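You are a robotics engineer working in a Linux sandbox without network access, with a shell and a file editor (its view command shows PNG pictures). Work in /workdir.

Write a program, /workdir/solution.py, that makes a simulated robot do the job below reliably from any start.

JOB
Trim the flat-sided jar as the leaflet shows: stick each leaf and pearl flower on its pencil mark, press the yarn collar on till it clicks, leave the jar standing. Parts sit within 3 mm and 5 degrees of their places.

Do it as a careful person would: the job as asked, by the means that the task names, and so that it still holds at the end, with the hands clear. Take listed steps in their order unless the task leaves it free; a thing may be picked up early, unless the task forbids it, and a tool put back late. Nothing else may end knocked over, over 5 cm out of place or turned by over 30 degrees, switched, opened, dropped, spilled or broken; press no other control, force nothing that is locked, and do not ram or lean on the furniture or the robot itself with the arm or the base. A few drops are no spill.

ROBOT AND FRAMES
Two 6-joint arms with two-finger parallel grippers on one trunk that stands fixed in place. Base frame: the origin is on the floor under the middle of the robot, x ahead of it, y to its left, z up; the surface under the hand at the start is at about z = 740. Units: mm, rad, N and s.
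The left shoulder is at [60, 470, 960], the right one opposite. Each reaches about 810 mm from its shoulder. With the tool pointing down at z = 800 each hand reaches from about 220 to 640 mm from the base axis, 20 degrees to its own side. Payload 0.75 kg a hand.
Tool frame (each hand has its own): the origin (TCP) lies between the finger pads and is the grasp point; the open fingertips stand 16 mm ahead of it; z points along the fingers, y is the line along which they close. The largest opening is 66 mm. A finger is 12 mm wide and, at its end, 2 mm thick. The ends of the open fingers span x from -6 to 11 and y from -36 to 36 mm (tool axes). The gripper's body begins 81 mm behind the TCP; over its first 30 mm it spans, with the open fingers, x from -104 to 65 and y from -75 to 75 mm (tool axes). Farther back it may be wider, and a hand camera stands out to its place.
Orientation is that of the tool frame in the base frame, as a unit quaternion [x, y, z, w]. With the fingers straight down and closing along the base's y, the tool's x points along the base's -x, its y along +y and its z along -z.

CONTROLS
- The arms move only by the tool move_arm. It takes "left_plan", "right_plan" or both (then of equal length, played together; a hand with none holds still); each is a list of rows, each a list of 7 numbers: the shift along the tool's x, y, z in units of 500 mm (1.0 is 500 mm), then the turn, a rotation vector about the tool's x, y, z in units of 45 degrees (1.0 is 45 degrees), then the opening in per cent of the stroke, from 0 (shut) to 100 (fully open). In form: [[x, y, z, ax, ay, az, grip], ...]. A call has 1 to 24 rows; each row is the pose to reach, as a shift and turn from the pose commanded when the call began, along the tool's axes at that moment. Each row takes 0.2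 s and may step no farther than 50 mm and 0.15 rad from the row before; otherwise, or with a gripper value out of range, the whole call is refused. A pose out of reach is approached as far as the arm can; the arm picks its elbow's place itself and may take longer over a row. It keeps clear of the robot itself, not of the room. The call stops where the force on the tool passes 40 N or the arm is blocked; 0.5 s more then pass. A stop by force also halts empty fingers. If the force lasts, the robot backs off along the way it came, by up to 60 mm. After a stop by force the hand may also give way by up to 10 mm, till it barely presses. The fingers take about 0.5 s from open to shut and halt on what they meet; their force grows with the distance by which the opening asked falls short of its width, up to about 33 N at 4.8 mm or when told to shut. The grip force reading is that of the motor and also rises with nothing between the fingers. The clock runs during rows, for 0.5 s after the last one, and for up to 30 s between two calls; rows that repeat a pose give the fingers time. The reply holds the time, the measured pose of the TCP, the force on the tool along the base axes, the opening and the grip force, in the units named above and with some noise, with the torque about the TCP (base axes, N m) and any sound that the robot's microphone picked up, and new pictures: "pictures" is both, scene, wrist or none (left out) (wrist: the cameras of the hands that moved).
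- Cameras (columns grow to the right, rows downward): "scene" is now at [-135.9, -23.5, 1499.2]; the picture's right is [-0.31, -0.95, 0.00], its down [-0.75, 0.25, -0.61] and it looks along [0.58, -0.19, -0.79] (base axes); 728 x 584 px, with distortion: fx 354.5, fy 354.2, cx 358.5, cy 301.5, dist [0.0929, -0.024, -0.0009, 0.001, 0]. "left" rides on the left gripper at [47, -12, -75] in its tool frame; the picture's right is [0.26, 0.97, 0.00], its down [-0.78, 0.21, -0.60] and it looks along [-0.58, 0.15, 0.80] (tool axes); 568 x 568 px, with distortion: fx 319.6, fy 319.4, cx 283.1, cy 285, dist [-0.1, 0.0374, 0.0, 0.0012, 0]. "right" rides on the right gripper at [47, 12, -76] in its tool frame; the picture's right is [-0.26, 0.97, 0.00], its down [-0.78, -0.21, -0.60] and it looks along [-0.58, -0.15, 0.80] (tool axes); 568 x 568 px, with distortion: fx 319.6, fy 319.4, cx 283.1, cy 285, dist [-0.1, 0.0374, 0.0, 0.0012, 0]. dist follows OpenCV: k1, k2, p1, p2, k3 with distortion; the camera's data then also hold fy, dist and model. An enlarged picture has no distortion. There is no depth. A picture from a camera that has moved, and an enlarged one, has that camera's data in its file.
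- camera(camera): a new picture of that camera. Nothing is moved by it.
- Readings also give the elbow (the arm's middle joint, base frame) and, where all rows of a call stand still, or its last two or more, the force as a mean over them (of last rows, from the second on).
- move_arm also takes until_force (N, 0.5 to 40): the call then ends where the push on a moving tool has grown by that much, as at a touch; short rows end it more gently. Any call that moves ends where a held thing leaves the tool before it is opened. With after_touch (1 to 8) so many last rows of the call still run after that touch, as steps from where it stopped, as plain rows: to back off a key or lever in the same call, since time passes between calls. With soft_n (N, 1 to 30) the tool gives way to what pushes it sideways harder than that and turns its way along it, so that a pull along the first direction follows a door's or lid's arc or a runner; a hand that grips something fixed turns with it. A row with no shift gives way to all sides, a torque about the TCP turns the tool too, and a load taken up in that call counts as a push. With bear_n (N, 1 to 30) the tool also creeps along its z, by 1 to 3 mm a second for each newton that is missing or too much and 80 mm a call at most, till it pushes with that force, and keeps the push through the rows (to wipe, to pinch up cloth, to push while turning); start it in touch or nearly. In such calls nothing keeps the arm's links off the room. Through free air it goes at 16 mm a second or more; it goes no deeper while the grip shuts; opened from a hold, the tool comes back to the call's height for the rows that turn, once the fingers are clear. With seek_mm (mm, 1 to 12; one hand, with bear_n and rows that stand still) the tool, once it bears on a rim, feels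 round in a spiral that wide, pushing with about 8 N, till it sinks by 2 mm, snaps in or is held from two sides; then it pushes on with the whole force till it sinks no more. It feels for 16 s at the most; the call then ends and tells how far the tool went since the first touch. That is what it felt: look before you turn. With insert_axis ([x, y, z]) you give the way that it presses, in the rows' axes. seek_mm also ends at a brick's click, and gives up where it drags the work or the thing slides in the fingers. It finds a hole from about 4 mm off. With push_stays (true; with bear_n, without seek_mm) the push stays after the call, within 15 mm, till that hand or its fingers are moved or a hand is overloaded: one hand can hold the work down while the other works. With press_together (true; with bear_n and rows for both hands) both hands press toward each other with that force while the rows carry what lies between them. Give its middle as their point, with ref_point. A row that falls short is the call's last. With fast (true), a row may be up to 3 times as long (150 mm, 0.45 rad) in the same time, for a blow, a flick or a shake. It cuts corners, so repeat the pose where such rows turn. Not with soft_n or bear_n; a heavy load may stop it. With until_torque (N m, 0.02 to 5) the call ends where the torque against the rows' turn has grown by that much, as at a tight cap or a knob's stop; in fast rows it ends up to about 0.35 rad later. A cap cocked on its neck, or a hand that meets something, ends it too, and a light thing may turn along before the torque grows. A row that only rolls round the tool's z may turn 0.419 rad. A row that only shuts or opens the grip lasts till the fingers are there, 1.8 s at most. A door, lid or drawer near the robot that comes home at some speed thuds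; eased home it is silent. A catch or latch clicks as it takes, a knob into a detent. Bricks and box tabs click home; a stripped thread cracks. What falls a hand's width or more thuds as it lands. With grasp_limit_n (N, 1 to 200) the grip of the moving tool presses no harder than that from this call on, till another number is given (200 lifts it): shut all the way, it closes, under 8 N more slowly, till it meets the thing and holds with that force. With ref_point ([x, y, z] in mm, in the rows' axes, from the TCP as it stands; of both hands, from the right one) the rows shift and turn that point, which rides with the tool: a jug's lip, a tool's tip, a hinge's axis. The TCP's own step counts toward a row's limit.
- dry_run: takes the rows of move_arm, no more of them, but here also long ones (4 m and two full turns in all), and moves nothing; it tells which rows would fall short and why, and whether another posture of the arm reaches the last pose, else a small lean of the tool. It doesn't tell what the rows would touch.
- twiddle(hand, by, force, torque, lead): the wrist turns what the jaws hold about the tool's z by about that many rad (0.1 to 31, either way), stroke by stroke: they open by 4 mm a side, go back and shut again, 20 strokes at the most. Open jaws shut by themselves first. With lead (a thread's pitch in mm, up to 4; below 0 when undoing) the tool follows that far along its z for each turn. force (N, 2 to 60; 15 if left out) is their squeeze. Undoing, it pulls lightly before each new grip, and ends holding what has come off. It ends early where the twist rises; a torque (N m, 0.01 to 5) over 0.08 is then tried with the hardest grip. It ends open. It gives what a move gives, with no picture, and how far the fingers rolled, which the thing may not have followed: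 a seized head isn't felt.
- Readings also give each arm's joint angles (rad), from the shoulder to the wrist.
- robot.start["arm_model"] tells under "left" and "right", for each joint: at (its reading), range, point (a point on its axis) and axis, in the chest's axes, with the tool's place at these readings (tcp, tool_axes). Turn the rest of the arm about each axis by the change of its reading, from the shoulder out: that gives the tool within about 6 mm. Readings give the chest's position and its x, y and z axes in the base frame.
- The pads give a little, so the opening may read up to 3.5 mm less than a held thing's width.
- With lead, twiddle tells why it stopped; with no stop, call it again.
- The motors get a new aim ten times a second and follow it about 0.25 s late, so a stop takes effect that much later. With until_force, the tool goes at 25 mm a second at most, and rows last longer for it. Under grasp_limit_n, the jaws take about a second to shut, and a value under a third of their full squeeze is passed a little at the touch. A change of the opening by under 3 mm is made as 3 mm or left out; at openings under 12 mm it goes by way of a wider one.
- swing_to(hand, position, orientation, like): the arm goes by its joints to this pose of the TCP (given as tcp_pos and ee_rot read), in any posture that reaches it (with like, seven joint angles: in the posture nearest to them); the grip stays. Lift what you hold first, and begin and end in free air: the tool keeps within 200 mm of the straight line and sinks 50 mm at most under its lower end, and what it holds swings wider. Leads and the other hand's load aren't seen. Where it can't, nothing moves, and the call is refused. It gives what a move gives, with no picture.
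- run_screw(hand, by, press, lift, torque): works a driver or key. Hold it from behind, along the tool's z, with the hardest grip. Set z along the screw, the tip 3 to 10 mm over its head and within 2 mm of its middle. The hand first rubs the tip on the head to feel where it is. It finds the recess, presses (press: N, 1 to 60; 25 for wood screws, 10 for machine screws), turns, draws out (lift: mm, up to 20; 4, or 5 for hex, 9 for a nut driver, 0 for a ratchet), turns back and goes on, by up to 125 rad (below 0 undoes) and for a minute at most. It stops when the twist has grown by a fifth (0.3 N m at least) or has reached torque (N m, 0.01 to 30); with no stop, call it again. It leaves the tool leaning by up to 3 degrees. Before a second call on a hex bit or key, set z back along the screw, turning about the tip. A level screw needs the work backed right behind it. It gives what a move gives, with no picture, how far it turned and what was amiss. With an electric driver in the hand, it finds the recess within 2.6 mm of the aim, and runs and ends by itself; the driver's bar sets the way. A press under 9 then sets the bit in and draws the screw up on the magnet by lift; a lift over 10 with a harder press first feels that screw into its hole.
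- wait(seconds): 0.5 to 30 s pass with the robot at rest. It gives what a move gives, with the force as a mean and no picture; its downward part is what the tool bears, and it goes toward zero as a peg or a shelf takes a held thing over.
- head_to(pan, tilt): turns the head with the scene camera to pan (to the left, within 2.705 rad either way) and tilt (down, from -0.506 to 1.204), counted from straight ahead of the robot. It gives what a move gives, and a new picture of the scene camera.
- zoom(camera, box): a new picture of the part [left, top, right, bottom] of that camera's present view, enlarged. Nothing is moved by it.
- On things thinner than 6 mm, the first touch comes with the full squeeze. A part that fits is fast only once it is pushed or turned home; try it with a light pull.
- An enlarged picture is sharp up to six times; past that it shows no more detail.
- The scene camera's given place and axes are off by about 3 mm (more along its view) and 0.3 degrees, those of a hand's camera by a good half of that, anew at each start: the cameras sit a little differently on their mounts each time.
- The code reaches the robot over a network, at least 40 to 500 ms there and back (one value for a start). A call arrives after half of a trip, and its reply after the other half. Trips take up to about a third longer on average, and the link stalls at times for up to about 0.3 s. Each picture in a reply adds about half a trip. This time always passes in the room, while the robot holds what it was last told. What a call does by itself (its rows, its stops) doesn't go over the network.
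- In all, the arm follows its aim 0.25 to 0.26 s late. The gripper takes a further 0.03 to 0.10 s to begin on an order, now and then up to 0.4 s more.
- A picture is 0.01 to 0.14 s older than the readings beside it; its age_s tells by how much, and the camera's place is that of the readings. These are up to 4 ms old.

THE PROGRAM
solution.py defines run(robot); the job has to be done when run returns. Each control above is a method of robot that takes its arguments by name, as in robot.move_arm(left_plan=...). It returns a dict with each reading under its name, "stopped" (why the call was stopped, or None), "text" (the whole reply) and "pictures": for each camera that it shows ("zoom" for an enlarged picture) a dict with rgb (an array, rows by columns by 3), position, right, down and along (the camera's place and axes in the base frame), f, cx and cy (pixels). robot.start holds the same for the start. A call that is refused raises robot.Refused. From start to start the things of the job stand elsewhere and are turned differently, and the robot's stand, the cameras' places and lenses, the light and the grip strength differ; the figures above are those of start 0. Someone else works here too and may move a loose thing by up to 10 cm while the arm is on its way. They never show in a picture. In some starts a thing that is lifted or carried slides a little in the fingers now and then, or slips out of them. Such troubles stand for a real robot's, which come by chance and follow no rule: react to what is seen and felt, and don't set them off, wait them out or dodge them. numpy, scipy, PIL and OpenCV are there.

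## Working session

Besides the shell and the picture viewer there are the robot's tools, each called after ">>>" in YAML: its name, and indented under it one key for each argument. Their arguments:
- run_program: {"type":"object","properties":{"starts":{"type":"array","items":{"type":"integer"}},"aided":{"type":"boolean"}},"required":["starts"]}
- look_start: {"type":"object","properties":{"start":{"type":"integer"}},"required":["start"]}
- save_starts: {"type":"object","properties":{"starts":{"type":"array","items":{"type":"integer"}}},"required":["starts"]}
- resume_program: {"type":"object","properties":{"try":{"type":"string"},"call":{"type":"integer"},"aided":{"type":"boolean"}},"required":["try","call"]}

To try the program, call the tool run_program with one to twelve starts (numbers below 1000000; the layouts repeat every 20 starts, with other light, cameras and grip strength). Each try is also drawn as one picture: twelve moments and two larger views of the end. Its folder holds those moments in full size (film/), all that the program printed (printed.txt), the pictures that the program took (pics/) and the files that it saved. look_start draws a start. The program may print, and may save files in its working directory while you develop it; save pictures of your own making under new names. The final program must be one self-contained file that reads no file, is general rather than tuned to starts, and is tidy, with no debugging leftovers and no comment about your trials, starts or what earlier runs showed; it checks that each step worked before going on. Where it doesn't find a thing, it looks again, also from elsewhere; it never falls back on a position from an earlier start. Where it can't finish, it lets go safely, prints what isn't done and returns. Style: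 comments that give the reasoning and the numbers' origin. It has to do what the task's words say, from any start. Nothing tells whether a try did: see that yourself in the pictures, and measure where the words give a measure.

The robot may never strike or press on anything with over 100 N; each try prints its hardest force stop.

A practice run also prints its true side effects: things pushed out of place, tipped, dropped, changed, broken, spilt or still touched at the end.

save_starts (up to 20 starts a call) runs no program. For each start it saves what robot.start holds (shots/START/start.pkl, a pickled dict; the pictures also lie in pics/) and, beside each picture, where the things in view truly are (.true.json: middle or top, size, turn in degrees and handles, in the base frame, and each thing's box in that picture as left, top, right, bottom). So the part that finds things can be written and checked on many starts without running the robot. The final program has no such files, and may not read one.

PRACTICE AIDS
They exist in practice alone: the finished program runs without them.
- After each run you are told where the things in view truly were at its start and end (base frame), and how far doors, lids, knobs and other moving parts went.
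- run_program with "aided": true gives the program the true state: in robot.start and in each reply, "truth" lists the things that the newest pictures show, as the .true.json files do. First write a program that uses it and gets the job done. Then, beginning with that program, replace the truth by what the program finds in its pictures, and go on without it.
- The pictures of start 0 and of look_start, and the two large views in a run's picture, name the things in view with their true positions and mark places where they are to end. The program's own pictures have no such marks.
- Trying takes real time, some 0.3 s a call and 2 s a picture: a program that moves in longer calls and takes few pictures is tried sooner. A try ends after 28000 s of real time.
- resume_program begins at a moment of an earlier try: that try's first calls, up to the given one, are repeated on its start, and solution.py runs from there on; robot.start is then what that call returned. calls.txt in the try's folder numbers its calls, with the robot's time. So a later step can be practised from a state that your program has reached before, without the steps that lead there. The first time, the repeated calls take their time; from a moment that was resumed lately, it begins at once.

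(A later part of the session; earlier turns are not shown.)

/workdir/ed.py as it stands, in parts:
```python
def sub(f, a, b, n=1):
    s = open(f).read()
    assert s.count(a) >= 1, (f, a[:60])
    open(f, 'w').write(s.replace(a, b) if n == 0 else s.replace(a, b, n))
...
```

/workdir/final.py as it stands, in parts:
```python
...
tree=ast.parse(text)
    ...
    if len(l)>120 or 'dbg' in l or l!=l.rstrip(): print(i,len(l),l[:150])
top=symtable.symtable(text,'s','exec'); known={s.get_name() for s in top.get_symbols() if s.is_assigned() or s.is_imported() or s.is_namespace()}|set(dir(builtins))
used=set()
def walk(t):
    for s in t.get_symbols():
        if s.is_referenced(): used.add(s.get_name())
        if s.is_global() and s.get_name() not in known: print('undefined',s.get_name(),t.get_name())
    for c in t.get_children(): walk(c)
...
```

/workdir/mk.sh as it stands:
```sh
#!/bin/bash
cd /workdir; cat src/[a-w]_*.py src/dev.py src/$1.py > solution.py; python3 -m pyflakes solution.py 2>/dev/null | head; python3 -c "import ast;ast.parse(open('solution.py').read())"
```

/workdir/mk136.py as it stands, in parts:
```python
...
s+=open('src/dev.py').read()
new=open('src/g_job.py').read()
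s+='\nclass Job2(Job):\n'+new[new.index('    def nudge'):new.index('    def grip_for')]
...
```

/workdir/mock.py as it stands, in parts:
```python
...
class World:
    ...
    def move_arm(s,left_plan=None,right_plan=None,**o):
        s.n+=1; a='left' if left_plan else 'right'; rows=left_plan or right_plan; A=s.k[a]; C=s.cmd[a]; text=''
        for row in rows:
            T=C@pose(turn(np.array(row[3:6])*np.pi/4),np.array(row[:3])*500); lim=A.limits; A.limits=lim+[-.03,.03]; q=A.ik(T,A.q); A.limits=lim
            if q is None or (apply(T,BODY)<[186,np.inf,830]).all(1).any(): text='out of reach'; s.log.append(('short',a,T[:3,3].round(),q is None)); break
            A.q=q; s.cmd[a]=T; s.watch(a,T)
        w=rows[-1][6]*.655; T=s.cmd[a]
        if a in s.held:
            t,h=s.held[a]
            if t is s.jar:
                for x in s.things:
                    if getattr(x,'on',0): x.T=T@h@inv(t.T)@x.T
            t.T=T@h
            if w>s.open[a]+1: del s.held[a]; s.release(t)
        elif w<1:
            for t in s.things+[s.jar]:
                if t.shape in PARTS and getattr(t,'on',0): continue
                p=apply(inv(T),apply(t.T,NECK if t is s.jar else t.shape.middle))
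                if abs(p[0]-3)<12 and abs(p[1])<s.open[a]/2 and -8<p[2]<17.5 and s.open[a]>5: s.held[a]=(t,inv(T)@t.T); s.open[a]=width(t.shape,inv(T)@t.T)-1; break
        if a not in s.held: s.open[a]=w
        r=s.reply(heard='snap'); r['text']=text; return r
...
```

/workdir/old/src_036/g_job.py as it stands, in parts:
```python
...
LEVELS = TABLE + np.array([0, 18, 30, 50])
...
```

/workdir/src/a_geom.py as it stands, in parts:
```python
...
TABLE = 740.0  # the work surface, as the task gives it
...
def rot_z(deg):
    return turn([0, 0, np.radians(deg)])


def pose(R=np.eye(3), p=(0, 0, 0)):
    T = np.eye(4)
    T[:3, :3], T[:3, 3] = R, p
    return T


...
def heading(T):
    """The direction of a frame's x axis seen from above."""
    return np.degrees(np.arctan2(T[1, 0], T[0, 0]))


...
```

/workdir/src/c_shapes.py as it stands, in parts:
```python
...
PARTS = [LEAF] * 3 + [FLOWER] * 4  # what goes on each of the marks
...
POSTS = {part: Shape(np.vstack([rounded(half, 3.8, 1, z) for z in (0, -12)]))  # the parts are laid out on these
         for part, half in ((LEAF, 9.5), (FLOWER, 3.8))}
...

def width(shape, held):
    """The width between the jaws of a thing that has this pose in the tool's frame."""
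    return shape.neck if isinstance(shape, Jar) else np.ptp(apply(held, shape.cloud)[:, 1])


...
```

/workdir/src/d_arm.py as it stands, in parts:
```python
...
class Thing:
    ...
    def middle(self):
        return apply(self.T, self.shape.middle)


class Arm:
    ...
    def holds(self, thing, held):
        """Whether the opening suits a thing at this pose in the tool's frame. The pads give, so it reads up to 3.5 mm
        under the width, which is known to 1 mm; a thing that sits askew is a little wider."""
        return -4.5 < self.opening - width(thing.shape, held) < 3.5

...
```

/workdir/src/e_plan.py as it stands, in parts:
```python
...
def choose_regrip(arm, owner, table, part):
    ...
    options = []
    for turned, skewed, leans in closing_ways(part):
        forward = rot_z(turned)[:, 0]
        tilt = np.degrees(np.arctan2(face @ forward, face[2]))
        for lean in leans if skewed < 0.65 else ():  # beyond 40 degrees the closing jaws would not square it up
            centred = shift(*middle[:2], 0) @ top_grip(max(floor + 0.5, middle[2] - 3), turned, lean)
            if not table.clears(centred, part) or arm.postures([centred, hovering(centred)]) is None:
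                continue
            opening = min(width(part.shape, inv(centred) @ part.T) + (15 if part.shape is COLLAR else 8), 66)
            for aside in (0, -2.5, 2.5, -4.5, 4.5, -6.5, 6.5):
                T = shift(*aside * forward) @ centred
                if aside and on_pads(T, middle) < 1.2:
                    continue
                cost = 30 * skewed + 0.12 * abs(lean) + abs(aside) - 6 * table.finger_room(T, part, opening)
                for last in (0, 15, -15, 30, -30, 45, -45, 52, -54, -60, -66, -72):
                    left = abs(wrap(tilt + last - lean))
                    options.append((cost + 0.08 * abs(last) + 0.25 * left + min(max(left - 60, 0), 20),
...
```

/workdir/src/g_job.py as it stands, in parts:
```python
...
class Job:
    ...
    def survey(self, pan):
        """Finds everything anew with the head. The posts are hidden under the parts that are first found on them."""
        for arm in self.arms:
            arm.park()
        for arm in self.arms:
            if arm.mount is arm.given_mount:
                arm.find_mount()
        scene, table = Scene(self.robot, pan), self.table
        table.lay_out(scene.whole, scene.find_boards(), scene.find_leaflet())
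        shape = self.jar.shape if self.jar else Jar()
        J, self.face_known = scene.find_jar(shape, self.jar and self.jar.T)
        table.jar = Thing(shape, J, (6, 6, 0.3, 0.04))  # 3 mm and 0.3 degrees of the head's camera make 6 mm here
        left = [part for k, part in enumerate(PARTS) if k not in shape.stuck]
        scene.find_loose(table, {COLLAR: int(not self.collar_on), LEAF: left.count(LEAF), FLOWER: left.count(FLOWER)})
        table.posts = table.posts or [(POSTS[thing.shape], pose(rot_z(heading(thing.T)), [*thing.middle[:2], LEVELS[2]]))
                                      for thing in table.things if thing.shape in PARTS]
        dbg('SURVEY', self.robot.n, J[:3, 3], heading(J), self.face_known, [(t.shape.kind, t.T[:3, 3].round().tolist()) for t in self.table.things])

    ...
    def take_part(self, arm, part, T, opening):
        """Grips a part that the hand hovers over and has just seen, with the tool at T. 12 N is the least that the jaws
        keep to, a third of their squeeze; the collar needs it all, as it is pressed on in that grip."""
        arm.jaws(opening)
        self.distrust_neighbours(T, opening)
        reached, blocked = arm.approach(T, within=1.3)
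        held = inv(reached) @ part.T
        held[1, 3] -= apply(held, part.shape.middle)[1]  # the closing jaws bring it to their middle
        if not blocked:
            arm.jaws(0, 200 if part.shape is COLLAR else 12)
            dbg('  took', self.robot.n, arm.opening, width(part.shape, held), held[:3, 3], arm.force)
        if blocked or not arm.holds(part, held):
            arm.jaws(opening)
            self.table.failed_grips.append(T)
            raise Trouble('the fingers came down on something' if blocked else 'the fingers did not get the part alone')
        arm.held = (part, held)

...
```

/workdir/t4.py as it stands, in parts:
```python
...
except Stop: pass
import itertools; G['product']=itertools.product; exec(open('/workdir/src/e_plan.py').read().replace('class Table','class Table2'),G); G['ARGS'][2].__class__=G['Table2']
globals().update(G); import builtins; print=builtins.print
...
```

```bash
cd /workdir && cat > /tmp/e.py <<'EOF'
from ed import *
sub('src/g_job.py', """        table.posts = table.posts or [(POSTS[thing.shape], pose(rot_z(heading(thing.T)), [*thing.middle[:2], LEVELS[2]]))
                                      for thing in table.things if thing.shape in PARTS]
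""", """        if not table.posts:
            table.posts = [(POSTS[thing.shape], pose(rot_z(heading(thing.T)), [*thing.middle[:2], TABLE + 30]))
                           for thing in table.things if thing.shape in PARTS]
""")
sub('src/c_shapes.py', "def width(shape, held):", "def jaw_width(shape, held):")
sub('src/d_arm.py', "self.opening - width(", "self.opening - jaw_width(")
sub('src/e_plan.py', "min(width(part.shape", "min(jaw_width(part.shape")
sub('src/g_job.py', "arm.opening, width(part.shape", "arm.opening, jaw_width(part.shape")
sub('mock.py', "s.open[a]=width(", "s.open[a]=jaw_width(")
sub('final.py', "|set(dir(builtins))\nused", "-{n.id for c in ast.walk(tree) if isinstance(c,ast.comprehension) for n in ast.walk(c.target) if isinstance(n,ast.Name)}-{'x'}|set(dir(builtins))\nknown|={n.name for n in tree.body if hasattr(n,'name')}\nused")
sub('final.py', "if s.is_global() and s.get_name() not in known:", "if t is not top and s.is_global() and s.get_name() not in known:")
EOF
PYTHONPATH=.:$PYTHONPATH python3 /tmp/e.py; python3 final.py; grep -n "[^_]width(" *.py src/*.py | grep -v "^solution" | cut -c1-100; PYTHONPATH=.:$PYTHONPATH timeout 300 python3 mock.py 0 1 12 | cut -c1-150; cat m2.txt | cut -c1-170 | tail -3
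```

```text
unused globals ['run']
unused methods []
unused attrs set()
2393 lines
0  OK 264 leaflet -118 [332.  -8.] 30 bed 362,-92,30 0s Cr[ 374. -114.] Tr Tr Cr[332.  -8.] []
1  OK 279 leaflet -150 [332.  -2.] 25 bed 350,-92,25 0s Cr[ 361. -115.] Tr Tr Cr[332.  -2.] Rl 0 to -45 []
12  OK 283 leaflet -150 [332.  -2.] 50 bed 434,-56,50 2s Cr[453. -72.] Tr Tr Cr[332.  -2.] Rl 0 to -30 []
leaf-down 10 / 10 125s l -15>52;l 51>-66; |l 0>-72;l 45>-66;l 0>-45; |l 38>-66;l 38>-66;l 45>-66; |l 38>-66;l 38>-66;l 45>-66; |l 38>-66;l 45>-66; |l 51>-66; |l 45>-66; |
leaf-edge 10 / 10 153s l -15>-66; |l 0>-66;l 0>-45; |l 30>-60; |l 30>-60; |l -15>52; |l 30>-60; |l 0>52; |l 15>-66; |l 0>-66; |l 0>52;
flower-down 10 / 10 127s r 45>-66; |r 45>-66;l 0>-45; |r 51>-66; |r 45>-66; |r 45>-66; |r 45>-66; |r 51>-66; |r 45>-66; |r 45>-66; |r 45>-66;
```

```bash
cd /workdir && while pgrep -f mock3.py >/dev/null; do sleep 5; done; cut -c1-170 m2.txt | tail -3; ./mk.sh x6 && cp -r src old/src_070 && tail -3 solution.py
```

```text
flower-down 10 / 10 127s r 45>-66; |r 45>-66;l 0>-45; |r 51>-66; |r 45>-66; |r 45>-66; |r 45>-66; |r 51>-66; |r 45>-66; |r 45>-66; |r 45>-66;
flower-lean 10 / 10 95s r 38>-66; |r 0>-30;l 0>-45; |r 51>-66; |r 0>52;r 51>-66; |r 45>-66; |r 15>-66; |r 45>-66; |r 0>-66;r 51>-66; |r 15>-66; |r 45>-66;
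collar-lean 10 / 10 73s l 0>-30; |l 0>-45;l 30>0; |l 0>30; |l 0>-30; |l 0>-30; |l 0>-30; |l 0>-30; |l 0>-45; |l 0>-30; |l 0>30;
    except EOFError: pass
def run(robot):
    Job(Rec(robot)).work()
```

>>> run_program:
  starts: [160,161,162,163,164,165,166,167,168,169,170,171]

```text
start 160: the program ran to its end; ended at 709 s after 379 calls; force stops 0; side effects: none; picture: runs/070_start160/film.png
truly, at the start (base frame, mm): flat-sided jar middle [455.0, -100.0, 804.0], turned -90.0 degrees; glitter leaf middle [326.0, 132.0, 772.0], turned -92.0 degrees; glitter leaf middle [391.0, 130.0, 772.0], turned -92.0 degrees; glitter leaf middle [456.0, 128.0, 772.0], turned -92.0 degrees; large pearl flower middle [409.0, -326.0, 773.0], turned -80.0 degrees; large pearl flower middle [423.0, -399.0, 773.0], turned -63.0 degrees; large pearl flower middle [483.0, -312.0, 773.0], turned -46.0 degrees; large pearl flower middle [496.0, -386.0, 773.0], turned -29.0 degrees; yarn collar middle [468.0, 189.0, 766.0], turned -77.0 degrees; leaf board middle [392.0, 165.0, 755.0], turned -92.0 degrees; flower board middle [461.0, -362.0, 755.0], turned -80.0 degrees; jar leaflet middle [710.0, 5.0, 873.0], turned -78.0 degrees
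truly, at the end (base frame, mm): flat-sided jar middle [323.0, -9.0, 804.0], turned 24.0 degrees; glitter leaf middle [316.0, -41.0, 820.0], turned 24.0 degrees; glitter leaf middle [334.0, -33.0, 823.0], turned 23.0 degrees; glitter leaf middle [352.0, -25.0, 820.0], turned -156.0 degrees; large pearl flower middle [320.0, -41.0, 784.0], turned 24.0 degrees; large pearl flower middle [319.0, -41.0, 757.0], turned 24.0 degrees; large pearl flower middle [350.0, -27.0, 784.0], turned 24.0 degrees; large pearl flower middle [349.0, -28.0, 759.0], turned 24.0 degrees; yarn collar middle [323.0, -9.0, 860.0], turned -111.0 degrees; flower board middle [460.0, -362.0, 755.0], turned -80.0 degrees; leaf board middle [389.0, 166.0, 755.0], turned -92.0 degrees
The jar is trimmed.

start 161: the program ran to its end; ended at 703 s after 406 calls; force stops 0; side effects: none; picture: runs/070_start161/film.png
truly, at the start (base frame, mm): flat-sided jar middle [455.0, -100.0, 804.0], turned -90.0 degrees; glitter leaf middle [331.0, 141.0, 772.0], turned -86.0 degrees; glitter leaf middle [395.0, 145.0, 772.0], turned -86.0 degrees; glitter leaf middle [460.0, 150.0, 772.0], turned -86.0 degrees; large pearl flower middle [344.0, -278.0, 773.0], turned -87.0 degrees; large pearl flower middle [348.0, -353.0, 773.0], turned -70.0 degrees; large pearl flower middle [419.0, -273.0, 773.0], turned -53.0 degrees; large pearl flower middle [423.0, -348.0, 773.0], turned -36.0 degrees; yarn collar middle [271.0, 103.0, 762.0], turned -8.0 degrees; flower board middle [391.0, -320.0, 755.0], turned -87.0 degrees; leaf board middle [393.0, 180.0, 755.0], turned -86.0 degrees; jar leaflet middle [702.0, -120.0, 873.0], turned -86.0 degrees
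truly, at the end (base frame, mm): flat-sided jar middle [331.0, -4.0, 804.0], turned 19.0 degrees; glitter leaf middle [321.0, -36.0, 820.0], turned 19.0 degrees; glitter leaf middle [341.0, -29.0, 823.0], turned -158.0 degrees; glitter leaf middle [359.0, -23.0, 820.0], turned -161.0 degrees; large pearl flower middle [325.0, -36.0, 782.0], turned 19.0 degrees; large pearl flower middle [324.0, -36.0, 758.0], turned 19.0 degrees; large pearl flower middle [356.0, -25.0, 785.0], turned 19.0 degrees; large pearl flower middle [357.0, -25.0, 759.0], turned 19.0 degrees; yarn collar middle [331.0, -4.0, 860.0], turned -48.0 degrees; flower board middle [389.0, -321.0, 755.0], turned -86.0 degrees; leaf board middle [392.0, 180.0, 755.0], turned -86.0 degrees
The jar is trimmed.

start 162: the program ran to its end; ended at 670 s after 389 calls; force stops 0; side effects: none; picture: runs/070_start162/film.png
truly, at the start (base frame, mm): flat-sided jar middle [505.0, -50.0, 804.0], turned -90.0 degrees; glitter leaf middle [401.0, 195.0, 772.0], turned -79.0 degrees; glitter leaf middle [465.0, 208.0, 772.0], turned -79.0 degrees; glitter leaf middle [529.0, 220.0, 772.0], turned -79.0 degrees; large pearl flower middle [426.0, -208.0, 773.0], turned -101.0 degrees; large pearl flower middle [413.0, -282.0, 773.0], turned -84.0 degrees; large pearl flower middle [500.0, -222.0, 773.0], turned -67.0 degrees; large pearl flower middle [486.0, -296.0, 773.0], turned -50.0 degrees; yarn collar middle [343.0, 281.0, 766.0], turned -163.0 degrees; leaf board middle [458.0, 242.0, 755.0], turned -79.0 degrees; flower board middle [462.0, -261.0, 755.0], turned -101.0 degrees
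truly, at the end (base frame, mm): flat-sided jar middle [360.0, -6.0, 804.0], turned 37.0 degrees; glitter leaf middle [360.0, -40.0, 820.0], turned 37.0 degrees; glitter leaf middle [377.0, -27.0, 823.0], turned -142.0 degrees; glitter leaf middle [392.0, -16.0, 819.0], turned -143.0 degrees; large pearl flower middle [364.0, -39.0, 783.0], turned 37.0 degrees; large pearl flower middle [365.0, -38.0, 759.0], turned -143.0 degrees; large pearl flower middle [390.0, -19.0, 785.0], turned 37.0 degrees; large pearl flower middle [391.0, -19.0, 758.0], turned 37.0 degrees; yarn collar middle [360.0, -6.0, 860.0], turned 91.0 degrees; flower board middle [461.0, -261.0, 755.0], turned -101.0 degrees; leaf board middle [457.0, 242.0, 755.0], turned -79.0 degrees
The jar is trimmed.

start 163: the program ran to its end; ended at 760 s after 399 calls; force stops 0; side effects: none; picture: runs/070_start163/film.png
truly, at the start (base frame, mm): flat-sided jar middle [505.0, -50.0, 804.0], turned -90.0 degrees; glitter leaf middle [387.0, 212.0, 772.0], turned -89.0 degrees; glitter leaf middle [452.0, 214.0, 772.0], turned -89.0 degrees; glitter leaf middle [517.0, 215.0, 772.0], turned -89.0 degrees; large pearl flower middle [430.0, -302.0, 773.0], turned -74.0 degrees; large pearl flower middle [450.0, -374.0, 773.0], turned -57.0 degrees; large pearl flower middle [502.0, -282.0, 773.0], turned -40.0 degrees; large pearl flower middle [522.0, -354.0, 773.0], turned -23.0 degrees; yarn collar middle [515.0, 284.0, 766.0], turned 114.0 degrees; leaf board middle [451.0, 249.0, 755.0], turned -89.0 degrees; flower board middle [485.0, -333.0, 755.0], turned -74.0 degrees; jar leaflet middle [768.0, -107.0, 873.0], turned -96.0 degrees
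truly, at the end (base frame, mm): flat-sided jar middle [362.0, -5.0, 804.0], turned 32.0 degrees; glitter leaf middle [360.0, -38.0, 820.0], turned 32.0 degrees; glitter leaf middle [377.0, -27.0, 822.0], turned 23.0 degrees; glitter leaf middle [393.0, -17.0, 821.0], turned -148.0 degrees; large pearl flower middle [362.0, -38.0, 783.0], turned 32.0 degrees; large pearl flower middle [363.0, -38.0, 758.0], turned 32.0 degrees; large pearl flower middle [390.0, -20.0, 783.0], turned 32.0 degrees; large pearl flower middle [390.0, -20.0, 760.0], turned -148.0 degrees; yarn collar middle [362.0, -5.0, 860.0], turned 178.0 degrees; flower board middle [483.0, -334.0, 755.0], turned -74.0 degrees; leaf board middle [451.0, 249.0, 755.0], turned -89.0 degrees
The jar is trimmed.

start 164: the program ran to its end; ended at 806 s after 391 calls; force stops 0; side effects: none; picture: runs/070_start164/film.png
truly, at the start (base frame, mm): flat-sided jar middle [505.0, -50.0, 804.0], turned -90.0 degrees; glitter leaf middle [396.0, 196.0, 772.0], turned -98.0 degrees; glitter leaf middle [461.0, 188.0, 772.0], turned -98.0 degrees; glitter leaf middle [525.0, 179.0, 772.0], turned -98.0 degrees; large pearl flower middle [461.0, -256.0, 773.0], turned -88.0 degrees; large pearl flower middle [536.0, -254.0, 773.0], turned -54.0 degrees; large pearl flower middle [539.0, -328.0, 773.0], turned -37.0 degrees; yarn collar middle [555.0, 254.0, 766.0], turned 118.0 degrees; leaf board middle [466.0, 222.0, 755.0], turned -98.0 degrees; flower board middle [508.0, -299.0, 755.0], turned -88.0 degrees
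truly, at the end (base frame, mm): flat-sided jar middle [363.0, -3.0, 804.0], turned 38.0 degrees; glitter leaf middle [364.0, -37.0, 820.0], turned 38.0 degrees; glitter leaf middle [380.0, -24.0, 822.0], turned 43.0 degrees; glitter leaf middle [395.0, -12.0, 820.0], turned -142.0 degrees; large pearl flower middle [367.0, -36.0, 784.0], turned 38.0 degrees; large pearl flower middle [367.0, -36.0, 759.0], turned 38.0 degrees; large pearl flower middle [392.0, -17.0, 783.0], turned 38.0 degrees; large pearl flower middle [392.0, -16.0, 759.0], turned 38.0 degrees; yarn collar middle [363.0, -3.0, 860.0], turned 153.0 degrees; flower board middle [506.0, -300.0, 755.0], turned -88.0 degrees; leaf board middle [466.0, 222.0, 755.0], turned -98.0 degrees
The jar is trimmed.

start 165: the program ran to its end; ended at 704 s after 396 calls; force stops 0; side effects: none; picture: runs/070_start165/film.png
truly, at the start (base frame, mm): flat-sided jar middle [505.0, -150.0, 804.0], turned -90.0 degrees; glitter leaf middle [391.0, 131.0, 772.0], turned -106.0 degrees; glitter leaf middle [453.0, 113.0, 772.0], turned -106.0 degrees; glitter leaf middle [516.0, 95.0, 772.0], turned -106.0 degrees; large pearl flower middle [440.0, -368.0, 773.0], turned -91.0 degrees; large pearl flower middle [438.0, -443.0, 773.0], turned -74.0 degrees; large pearl flower middle [515.0, -370.0, 773.0], turned -57.0 degrees; large pearl flower middle [513.0, -445.0, 773.0], turned -40.0 degrees; yarn collar middle [534.0, 222.0, 766.0], turned -15.0 degrees; leaf board middle [463.0, 147.0, 755.0], turned -106.0 degrees; flower board middle [484.0, -414.0, 755.0], turned -91.0 degrees
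truly, at the end (base frame, mm): flat-sided jar middle [367.0, -3.0, 804.0], turned 43.0 degrees; glitter leaf middle [372.0, -35.0, 818.0], turned 43.0 degrees; glitter leaf middle [386.0, -22.0, 823.0], turned -136.0 degrees; glitter leaf middle [400.0, -9.0, 819.0], turned 43.0 degrees; large pearl flower middle [374.0, -34.0, 785.0], turned -137.0 degrees; large pearl flower middle [374.0, -35.0, 757.0], turned 43.0 degrees; large pearl flower middle [398.0, -13.0, 782.0], turned 43.0 degrees; large pearl flower middle [398.0, -12.0, 757.0], turned 43.0 degrees; yarn collar middle [367.0, -3.0, 860.0], turned -120.0 degrees; flower board middle [483.0, -414.0, 755.0], turned -91.0 degrees; leaf board middle [459.0, 149.0, 755.0], turned -106.0 degrees
The jar is trimmed.

start 166: the program ran to its end; ended at 793 s after 444 calls; force stops 0; side effects: none; picture: runs/070_start166/film.png
truly, at the start (base frame, mm): flat-sided jar middle [455.0, 50.0, 804.0], turned -90.0 degrees; glitter leaf middle [341.0, 308.0, 772.0], turned -77.0 degrees; glitter leaf middle [405.0, 322.0, 772.0], turned -77.0 degrees; glitter leaf middle [468.0, 336.0, 772.0], turned -77.0 degrees; large pearl flower middle [389.0, -188.0, 773.0], turned -88.0 degrees; large pearl flower middle [391.0, -262.0, 773.0], turned -71.0 degrees; large pearl flower middle [464.0, -185.0, 773.0], turned -54.0 degrees; large pearl flower middle [466.0, -260.0, 773.0], turned -37.0 degrees; yarn collar middle [444.0, 439.0, 766.0], turned -30.0 degrees; leaf board middle [397.0, 356.0, 755.0], turned -77.0 degrees; flower board middle [436.0, -231.0, 755.0], turned -88.0 degrees; jar leaflet middle [676.0, -47.0, 873.0], turned -91.0 degrees
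truly, at the end (base frame, mm): flat-sided jar middle [333.0, -5.0, 804.0], turned 33.0 degrees; glitter leaf middle [332.0, -38.0, 819.0], turned 33.0 degrees; glitter leaf middle [348.0, -27.0, 821.0], turned -146.0 degrees; glitter leaf middle [364.0, -17.0, 819.0], turned -147.0 degrees; large pearl flower middle [333.0, -38.0, 784.0], turned 33.0 degrees; large pearl flower middle [334.0, -38.0, 758.0], turned 33.0 degrees; large pearl flower middle [363.0, -19.0, 784.0], turned 33.0 degrees; large pearl flower middle [362.0, -20.0, 759.0], turned 33.0 degrees; yarn collar middle [333.0, -5.0, 860.0], turned -114.0 degrees; leaf board middle [397.0, 356.0, 755.0], turned -77.0 degrees; flower board middle [434.0, -232.0, 755.0], turned -88.0 degrees
Looking again: the fingers did not get the part alone
The jar is trimmed.

start 167: the program ran to its end; ended at 715 s after 409 calls; force stops 0; side effects: none; picture: runs/070_start167/film.png
truly, at the start (base frame, mm): flat-sided jar middle [455.0, -100.0, 804.0], turned -90.0 degrees; glitter leaf middle [349.0, 137.0, 772.0], turned -86.0 degrees; glitter leaf middle [414.0, 141.0, 772.0], turned -86.0 degrees; glitter leaf middle [478.0, 145.0, 772.0], turned -86.0 degrees; large pearl flower middle [337.0, -269.0, 773.0], turned -92.0 degrees; large pearl flower middle [334.0, -344.0, 773.0], turned -75.0 degrees; large pearl flower middle [412.0, -272.0, 773.0], turned -58.0 degrees; large pearl flower middle [409.0, -347.0, 773.0], turned -41.0 degrees; yarn collar middle [514.0, 232.0, 766.0], turned -16.0 degrees; leaf board middle [411.0, 176.0, 755.0], turned -86.0 degrees; flower board middle [380.0, -316.0, 755.0], turned -92.0 degrees; jar leaflet middle [703.0, -12.0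, 873.0], turned -86.0 degrees
truly, at the end (base frame, mm): flat-sided jar middle [330.0, -6.0, 804.0], turned 29.0 degrees; glitter leaf middle [327.0, -39.0, 820.0], turned 29.0 degrees; glitter leaf middle [344.0, -30.0, 824.0], turned -152.0 degrees; glitter leaf middle [360.0, -21.0, 818.0], turned -151.0 degrees; large pearl flower middle [330.0, -39.0, 783.0], turned 29.0 degrees; large pearl flower middle [331.0, -38.0, 758.0], turned 29.0 degrees; large pearl flower middle [357.0, -24.0, 784.0], turned 29.0 degrees; large pearl flower middle [359.0, -23.0, 758.0], turned 29.0 degrees; yarn collar middle [330.0, -6.0, 860.0], turned -40.0 degrees; flower board middle [379.0, -316.0, 755.0], turned -92.0 degrees; leaf board middle [410.0, 177.0, 755.0], turned -86.0 degrees
Looking again: the hand does not get to the jar's neck
The jar is trimmed.

start 168: the program ran to its end; ended at 828 s after 457 calls; force stops 0; side effects: none; picture: runs/070_start168/film.png
truly, at the start (base frame, mm): flat-sided jar middle [455.0, -100.0, 804.0], turned -90.0 degrees; glitter leaf middle [335.0, 149.0, 772.0], turned -95.0 degrees; glitter leaf middle [400.0, 144.0, 772.0], turned -95.0 degrees; glitter leaf middle [465.0, 139.0, 772.0], turned -95.0 degrees; large pearl flower middle [414.0, -282.0, 773.0], turned -103.0 degrees; large pearl flower middle [397.0, -355.0, 773.0], turned -86.0 degrees; large pearl flower middle [487.0, -300.0, 773.0], turned -69.0 degrees; yarn collar middle [498.0, 257.0, 766.0], turned 70.0 degrees; leaf board middle [403.0, 179.0, 755.0], turned -95.0 degrees; flower board middle [447.0, -337.0, 755.0], turned -103.0 degrees; jar leaflet middle [724.0, -29.0, 873.0], turned -94.0 degrees
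truly, at the end (base frame, mm): flat-sided jar middle [333.0, 1.0, 804.0], turned 27.0 degrees; glitter leaf middle [329.0, -32.0, 821.0], turned 27.0 degrees; glitter leaf middle [345.0, -23.0, 823.0], turned -148.0 degrees; glitter leaf middle [362.0, -15.0, 821.0], turned -153.0 degrees; large pearl flower middle [330.0, -32.0, 782.0], turned 27.0 degrees; large pearl flower middle [331.0, -32.0, 759.0], turned 27.0 degrees; large pearl flower middle [360.0, -17.0, 784.0], turned -153.0 degrees; large pearl flower middle [360.0, -17.0, 760.0], turned 27.0 degrees; yarn collar middle [333.0, 1.0, 860.0], turned 69.0 degrees; flower board middle [446.0, -338.0, 755.0], turned -103.0 degrees; leaf board middle [403.0, 179.0, 755.0], turned -95.0 degrees
Looking again: the right arm fell short: stopped in row 6 (right hand): the held thing left the tool; the commanded pose is now the measured one
The jar is trimmed.

start 169: the program ran to its end; ended at 656 s after 381 calls; force stops 0; side effects: none; picture: runs/070_start169/film.png
truly, at the start (base frame, mm): flat-sided jar middle [505.0, -50.0, 804.0], turned -90.0 degrees; glitter leaf middle [405.0, 202.0, 772.0], turned -91.0 degrees; glitter leaf middle [470.0, 201.0, 772.0], turned -91.0 degrees; glitter leaf middle [535.0, 200.0, 772.0], turned -91.0 degrees; large pearl flower middle [476.0, -230.0, 773.0], turned -92.0 degrees; large pearl flower middle [474.0, -305.0, 773.0], turned -75.0 degrees; large pearl flower middle [551.0, -232.0, 773.0], turned -58.0 degrees; large pearl flower middle [549.0, -307.0, 773.0], turned -41.0 degrees; yarn collar middle [480.0, 315.0, 766.0], turned 156.0 degrees; leaf board middle [470.0, 236.0, 755.0], turned -91.0 degrees; flower board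 middle [520.0, -277.0, 755.0], turned -92.0 degrees
truly, at the end (base frame, mm): flat-sided jar middle [368.0, -4.0, 804.0], turned 37.0 degrees; glitter leaf middle [369.0, -36.0, 819.0], turned 37.0 degrees; glitter leaf middle [384.0, -25.0, 821.0], turned 29.0 degrees; glitter leaf middle [400.0, -14.0, 820.0], turned -143.0 degrees; large pearl flower middle [372.0, -36.0, 784.0], turned 37.0 degrees; large pearl flower middle [371.0, -36.0, 758.0], turned 37.0 degrees; large pearl flower middle [397.0, -17.0, 784.0], turned 37.0 degrees; large pearl flower middle [399.0, -16.0, 758.0], turned 37.0 degrees; yarn collar middle [368.0, -4.0, 860.0], turned 46.0 degrees; leaf board middle [470.0, 236.0, 755.0], turned -91.0 degrees; flower board middle [519.0, -277.0, 755.0], turned -92.0 degrees
The jar is trimmed.

start 170: the program ran to its end; ended at 790 s after 393 calls; force stops 0; side effects: none; picture: runs/070_start170/film.png
truly, at the start (base frame, mm): flat-sided jar middle [505.0, -50.0, 804.0], turned -90.0 degrees; glitter leaf middle [393.0, 238.0, 772.0], turned -106.0 degrees; glitter leaf middle [455.0, 220.0, 772.0], turned -106.0 degrees; glitter leaf middle [518.0, 202.0, 772.0], turned -106.0 degrees; large pearl flower middle [410.0, -238.0, 773.0], turned -91.0 degrees; large pearl flower middle [408.0, -313.0, 773.0], turned -74.0 degrees; large pearl flower middle [485.0, -239.0, 773.0], turned -57.0 degrees; large pearl flower middle [483.0, -314.0, 773.0], turned -40.0 degrees; yarn collar middle [355.0, 277.0, 766.0], turned -14.0 degrees; leaf board middle [465.0, 254.0, 755.0], turned -106.0 degrees; flower board middle [454.0, -283.0, 755.0], turned -91.0 degrees
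truly, at the end (base frame, mm): flat-sided jar middle [363.0, -2.0, 804.0], turned 32.0 degrees; glitter leaf middle [361.0, -35.0, 820.0], turned 32.0 degrees; glitter leaf middle [378.0, -24.0, 824.0], turned 32.0 degrees; glitter leaf middle [394.0, -14.0, 819.0], turned -148.0 degrees; large pearl flower middle [364.0, -35.0, 783.0], turned 32.0 degrees; large pearl flower middle [364.0, -34.0, 758.0], turned 32.0 degrees; large pearl flower middle [392.0, -17.0, 783.0], turned 32.0 degrees; large pearl flower middle [392.0, -17.0, 759.0], turned 32.0 degrees; yarn collar middle [363.0, -2.0, 860.0], turned -124.0 degrees; flower board middle [453.0, -284.0, 755.0], turned -91.0 degrees; leaf board middle [464.0, 254.0, 755.0], turned -106.0 degrees
The jar is trimmed.

start 171: the program ran to its end; ended at 920 s after 407 calls; force stops 0; side effects: none; picture: runs/070_start171/film.png
truly, at the start (base frame, mm): flat-sided jar middle [455.0, 0.0, 804.0], turned -90.0 degrees; glitter leaf middle [353.0, 254.0, 772.0], turned -96.0 degrees; glitter leaf middle [418.0, 247.0, 772.0], turned -96.0 degrees; glitter leaf middle [483.0, 241.0, 772.0], turned -96.0 degrees; large pearl flower middle [378.0, -256.0, 773.0], turned -77.0 degrees; large pearl flower middle [395.0, -330.0, 773.0], turned -60.0 degrees; large pearl flower middle [451.0, -240.0, 773.0], turned -43.0 degrees; large pearl flower middle [468.0, -313.0, 773.0], turned -26.0 degrees; yarn collar middle [548.0, 284.0, 763.0], turned -104.0 degrees; flower board middle [432.0, -291.0, 755.0], turned -77.0 degrees; leaf board middle [421.0, 282.0, 755.0], turned -96.0 degrees; jar leaflet middle [691.0, -101.0, 873.0], turned -91.0 degrees
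truly, at the end (base frame, mm): flat-sided jar middle [328.0, -8.0, 804.0], turned 28.0 degrees; glitter leaf middle [323.0, -41.0, 821.0], turned 28.0 degrees; glitter leaf middle [341.0, -31.0, 823.0], turned 19.0 degrees; glitter leaf middle [357.0, -23.0, 820.0], turned -152.0 degrees; large pearl flower middle [326.0, -40.0, 783.0], turned 28.0 degrees; large pearl flower middle [327.0, -40.0, 759.0], turned 28.0 degrees; large pearl flower middle [356.0, -25.0, 782.0], turned 28.0 degrees; large pearl flower middle [355.0, -25.0, 758.0], turned 26.0 degrees; yarn collar middle [328.0, -8.0, 860.0], turned 90.0 degrees; leaf board middle [420.0, 283.0, 755.0], turned -96.0 degrees; flower board middle [431.0, -291.0, 755.0], turned -77.0 degrees
The jar is trimmed.
```

```bash
cd /workdir && ls && ls runs 2>/dev/null | tail; cat lg.sh ev.sh
```

```text
D.pkl
an1.py
an2.py
an3.py
an4.py
cam0.py
cmp.py
crop.py
e1.py
e2.py
e3.py
e4.py
e5.py
e6.py
ed.py
ev.sh
exp.txt
final.py
kin0.py
lg.sh
lx.sh
m1.txt
m2.txt
mc.py
mk.sh
mk136.py
mm.py
mock.py
mock2.py
mock3.py
mont.py
off.py
old
pics
pl1.py
pr.py
res.py
res2.py
rg.py
rp.py
runs
rx.py
shots
sl.py
solution.py
src
start0
starts.txt
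t.py
t2.py
t3.py
t4.py
t_bed.py
t_creep.py
t_ex.py
t_face.py
t_leaf.py
t_smoke.py
xlib.py
xvis.py
070_start162
070_start163
070_start164
070_start165
070_start166
070_start167
070_start168
070_start169
070_start170
070_start171
#!/bin/bash
# lg.sh RUNGLOB [FROM TO] : compact log; without range only the main events
f=$(ls -d runs/$1* | tail -1)/dbg.txt
c() { sed -E 's/np\.(float64|False_|True_)//g; s/array//g; s/face 0.00 //; s/pearls 1.00//; s/swell [-0-9.]+//; s/([0-9]\.[0-9])[0-9]+/\1/g; s/  */ /g; s/\[ /[/g; s/ \]/]/g; s/\[(-?[0-9]+\.?[0-9]? ){5}-?[0-9]+\.?[0-9]?\] \[/[/' | cut -c1-${W:-150}; }
if [ -z "$2" ]; then grep -E 'TROUBLE|OFF|SURVEY|CARRY|TIP|COLLAR|END|LOST|NOT F|push|seated|trim' $f | c | sed -E 's/^SURVEY ([0-9]+ \[[^]]*\] [-0-9.]+).*/SURVEY \1/' | tr '\n' '|' ; echo
else awk -v a=$2 -v b=$3 '{ if (match($0,/(see [0-9]|took|set|hand|pressed|TROUBLE|SURVEY|STICK [0-9]|CARRY|TIP|COLLAR|collar|trim) [0-9]+ /)) { s=substr($0,RSTART,RLENGTH); n=split(s,p," "); cur=p[n] } if (cur>=a && cur<=b) print }' $f | c; fi
#!/bin/bash
# ev.sh RUN FROM [N]: recovery events
W=135 ./lg.sh $1 $2 5000 | grep "EXAM\|REGRIP\|TROUB\|took\|put \|NUDGE\| over\|INJECT\|SURVEY\|NOT F\|Error" | grep -v "injected" | sed -E 's/^SURVEY ([0-9]+) [^(]*/SURVEY \1 /' | head -${3:-40}
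```

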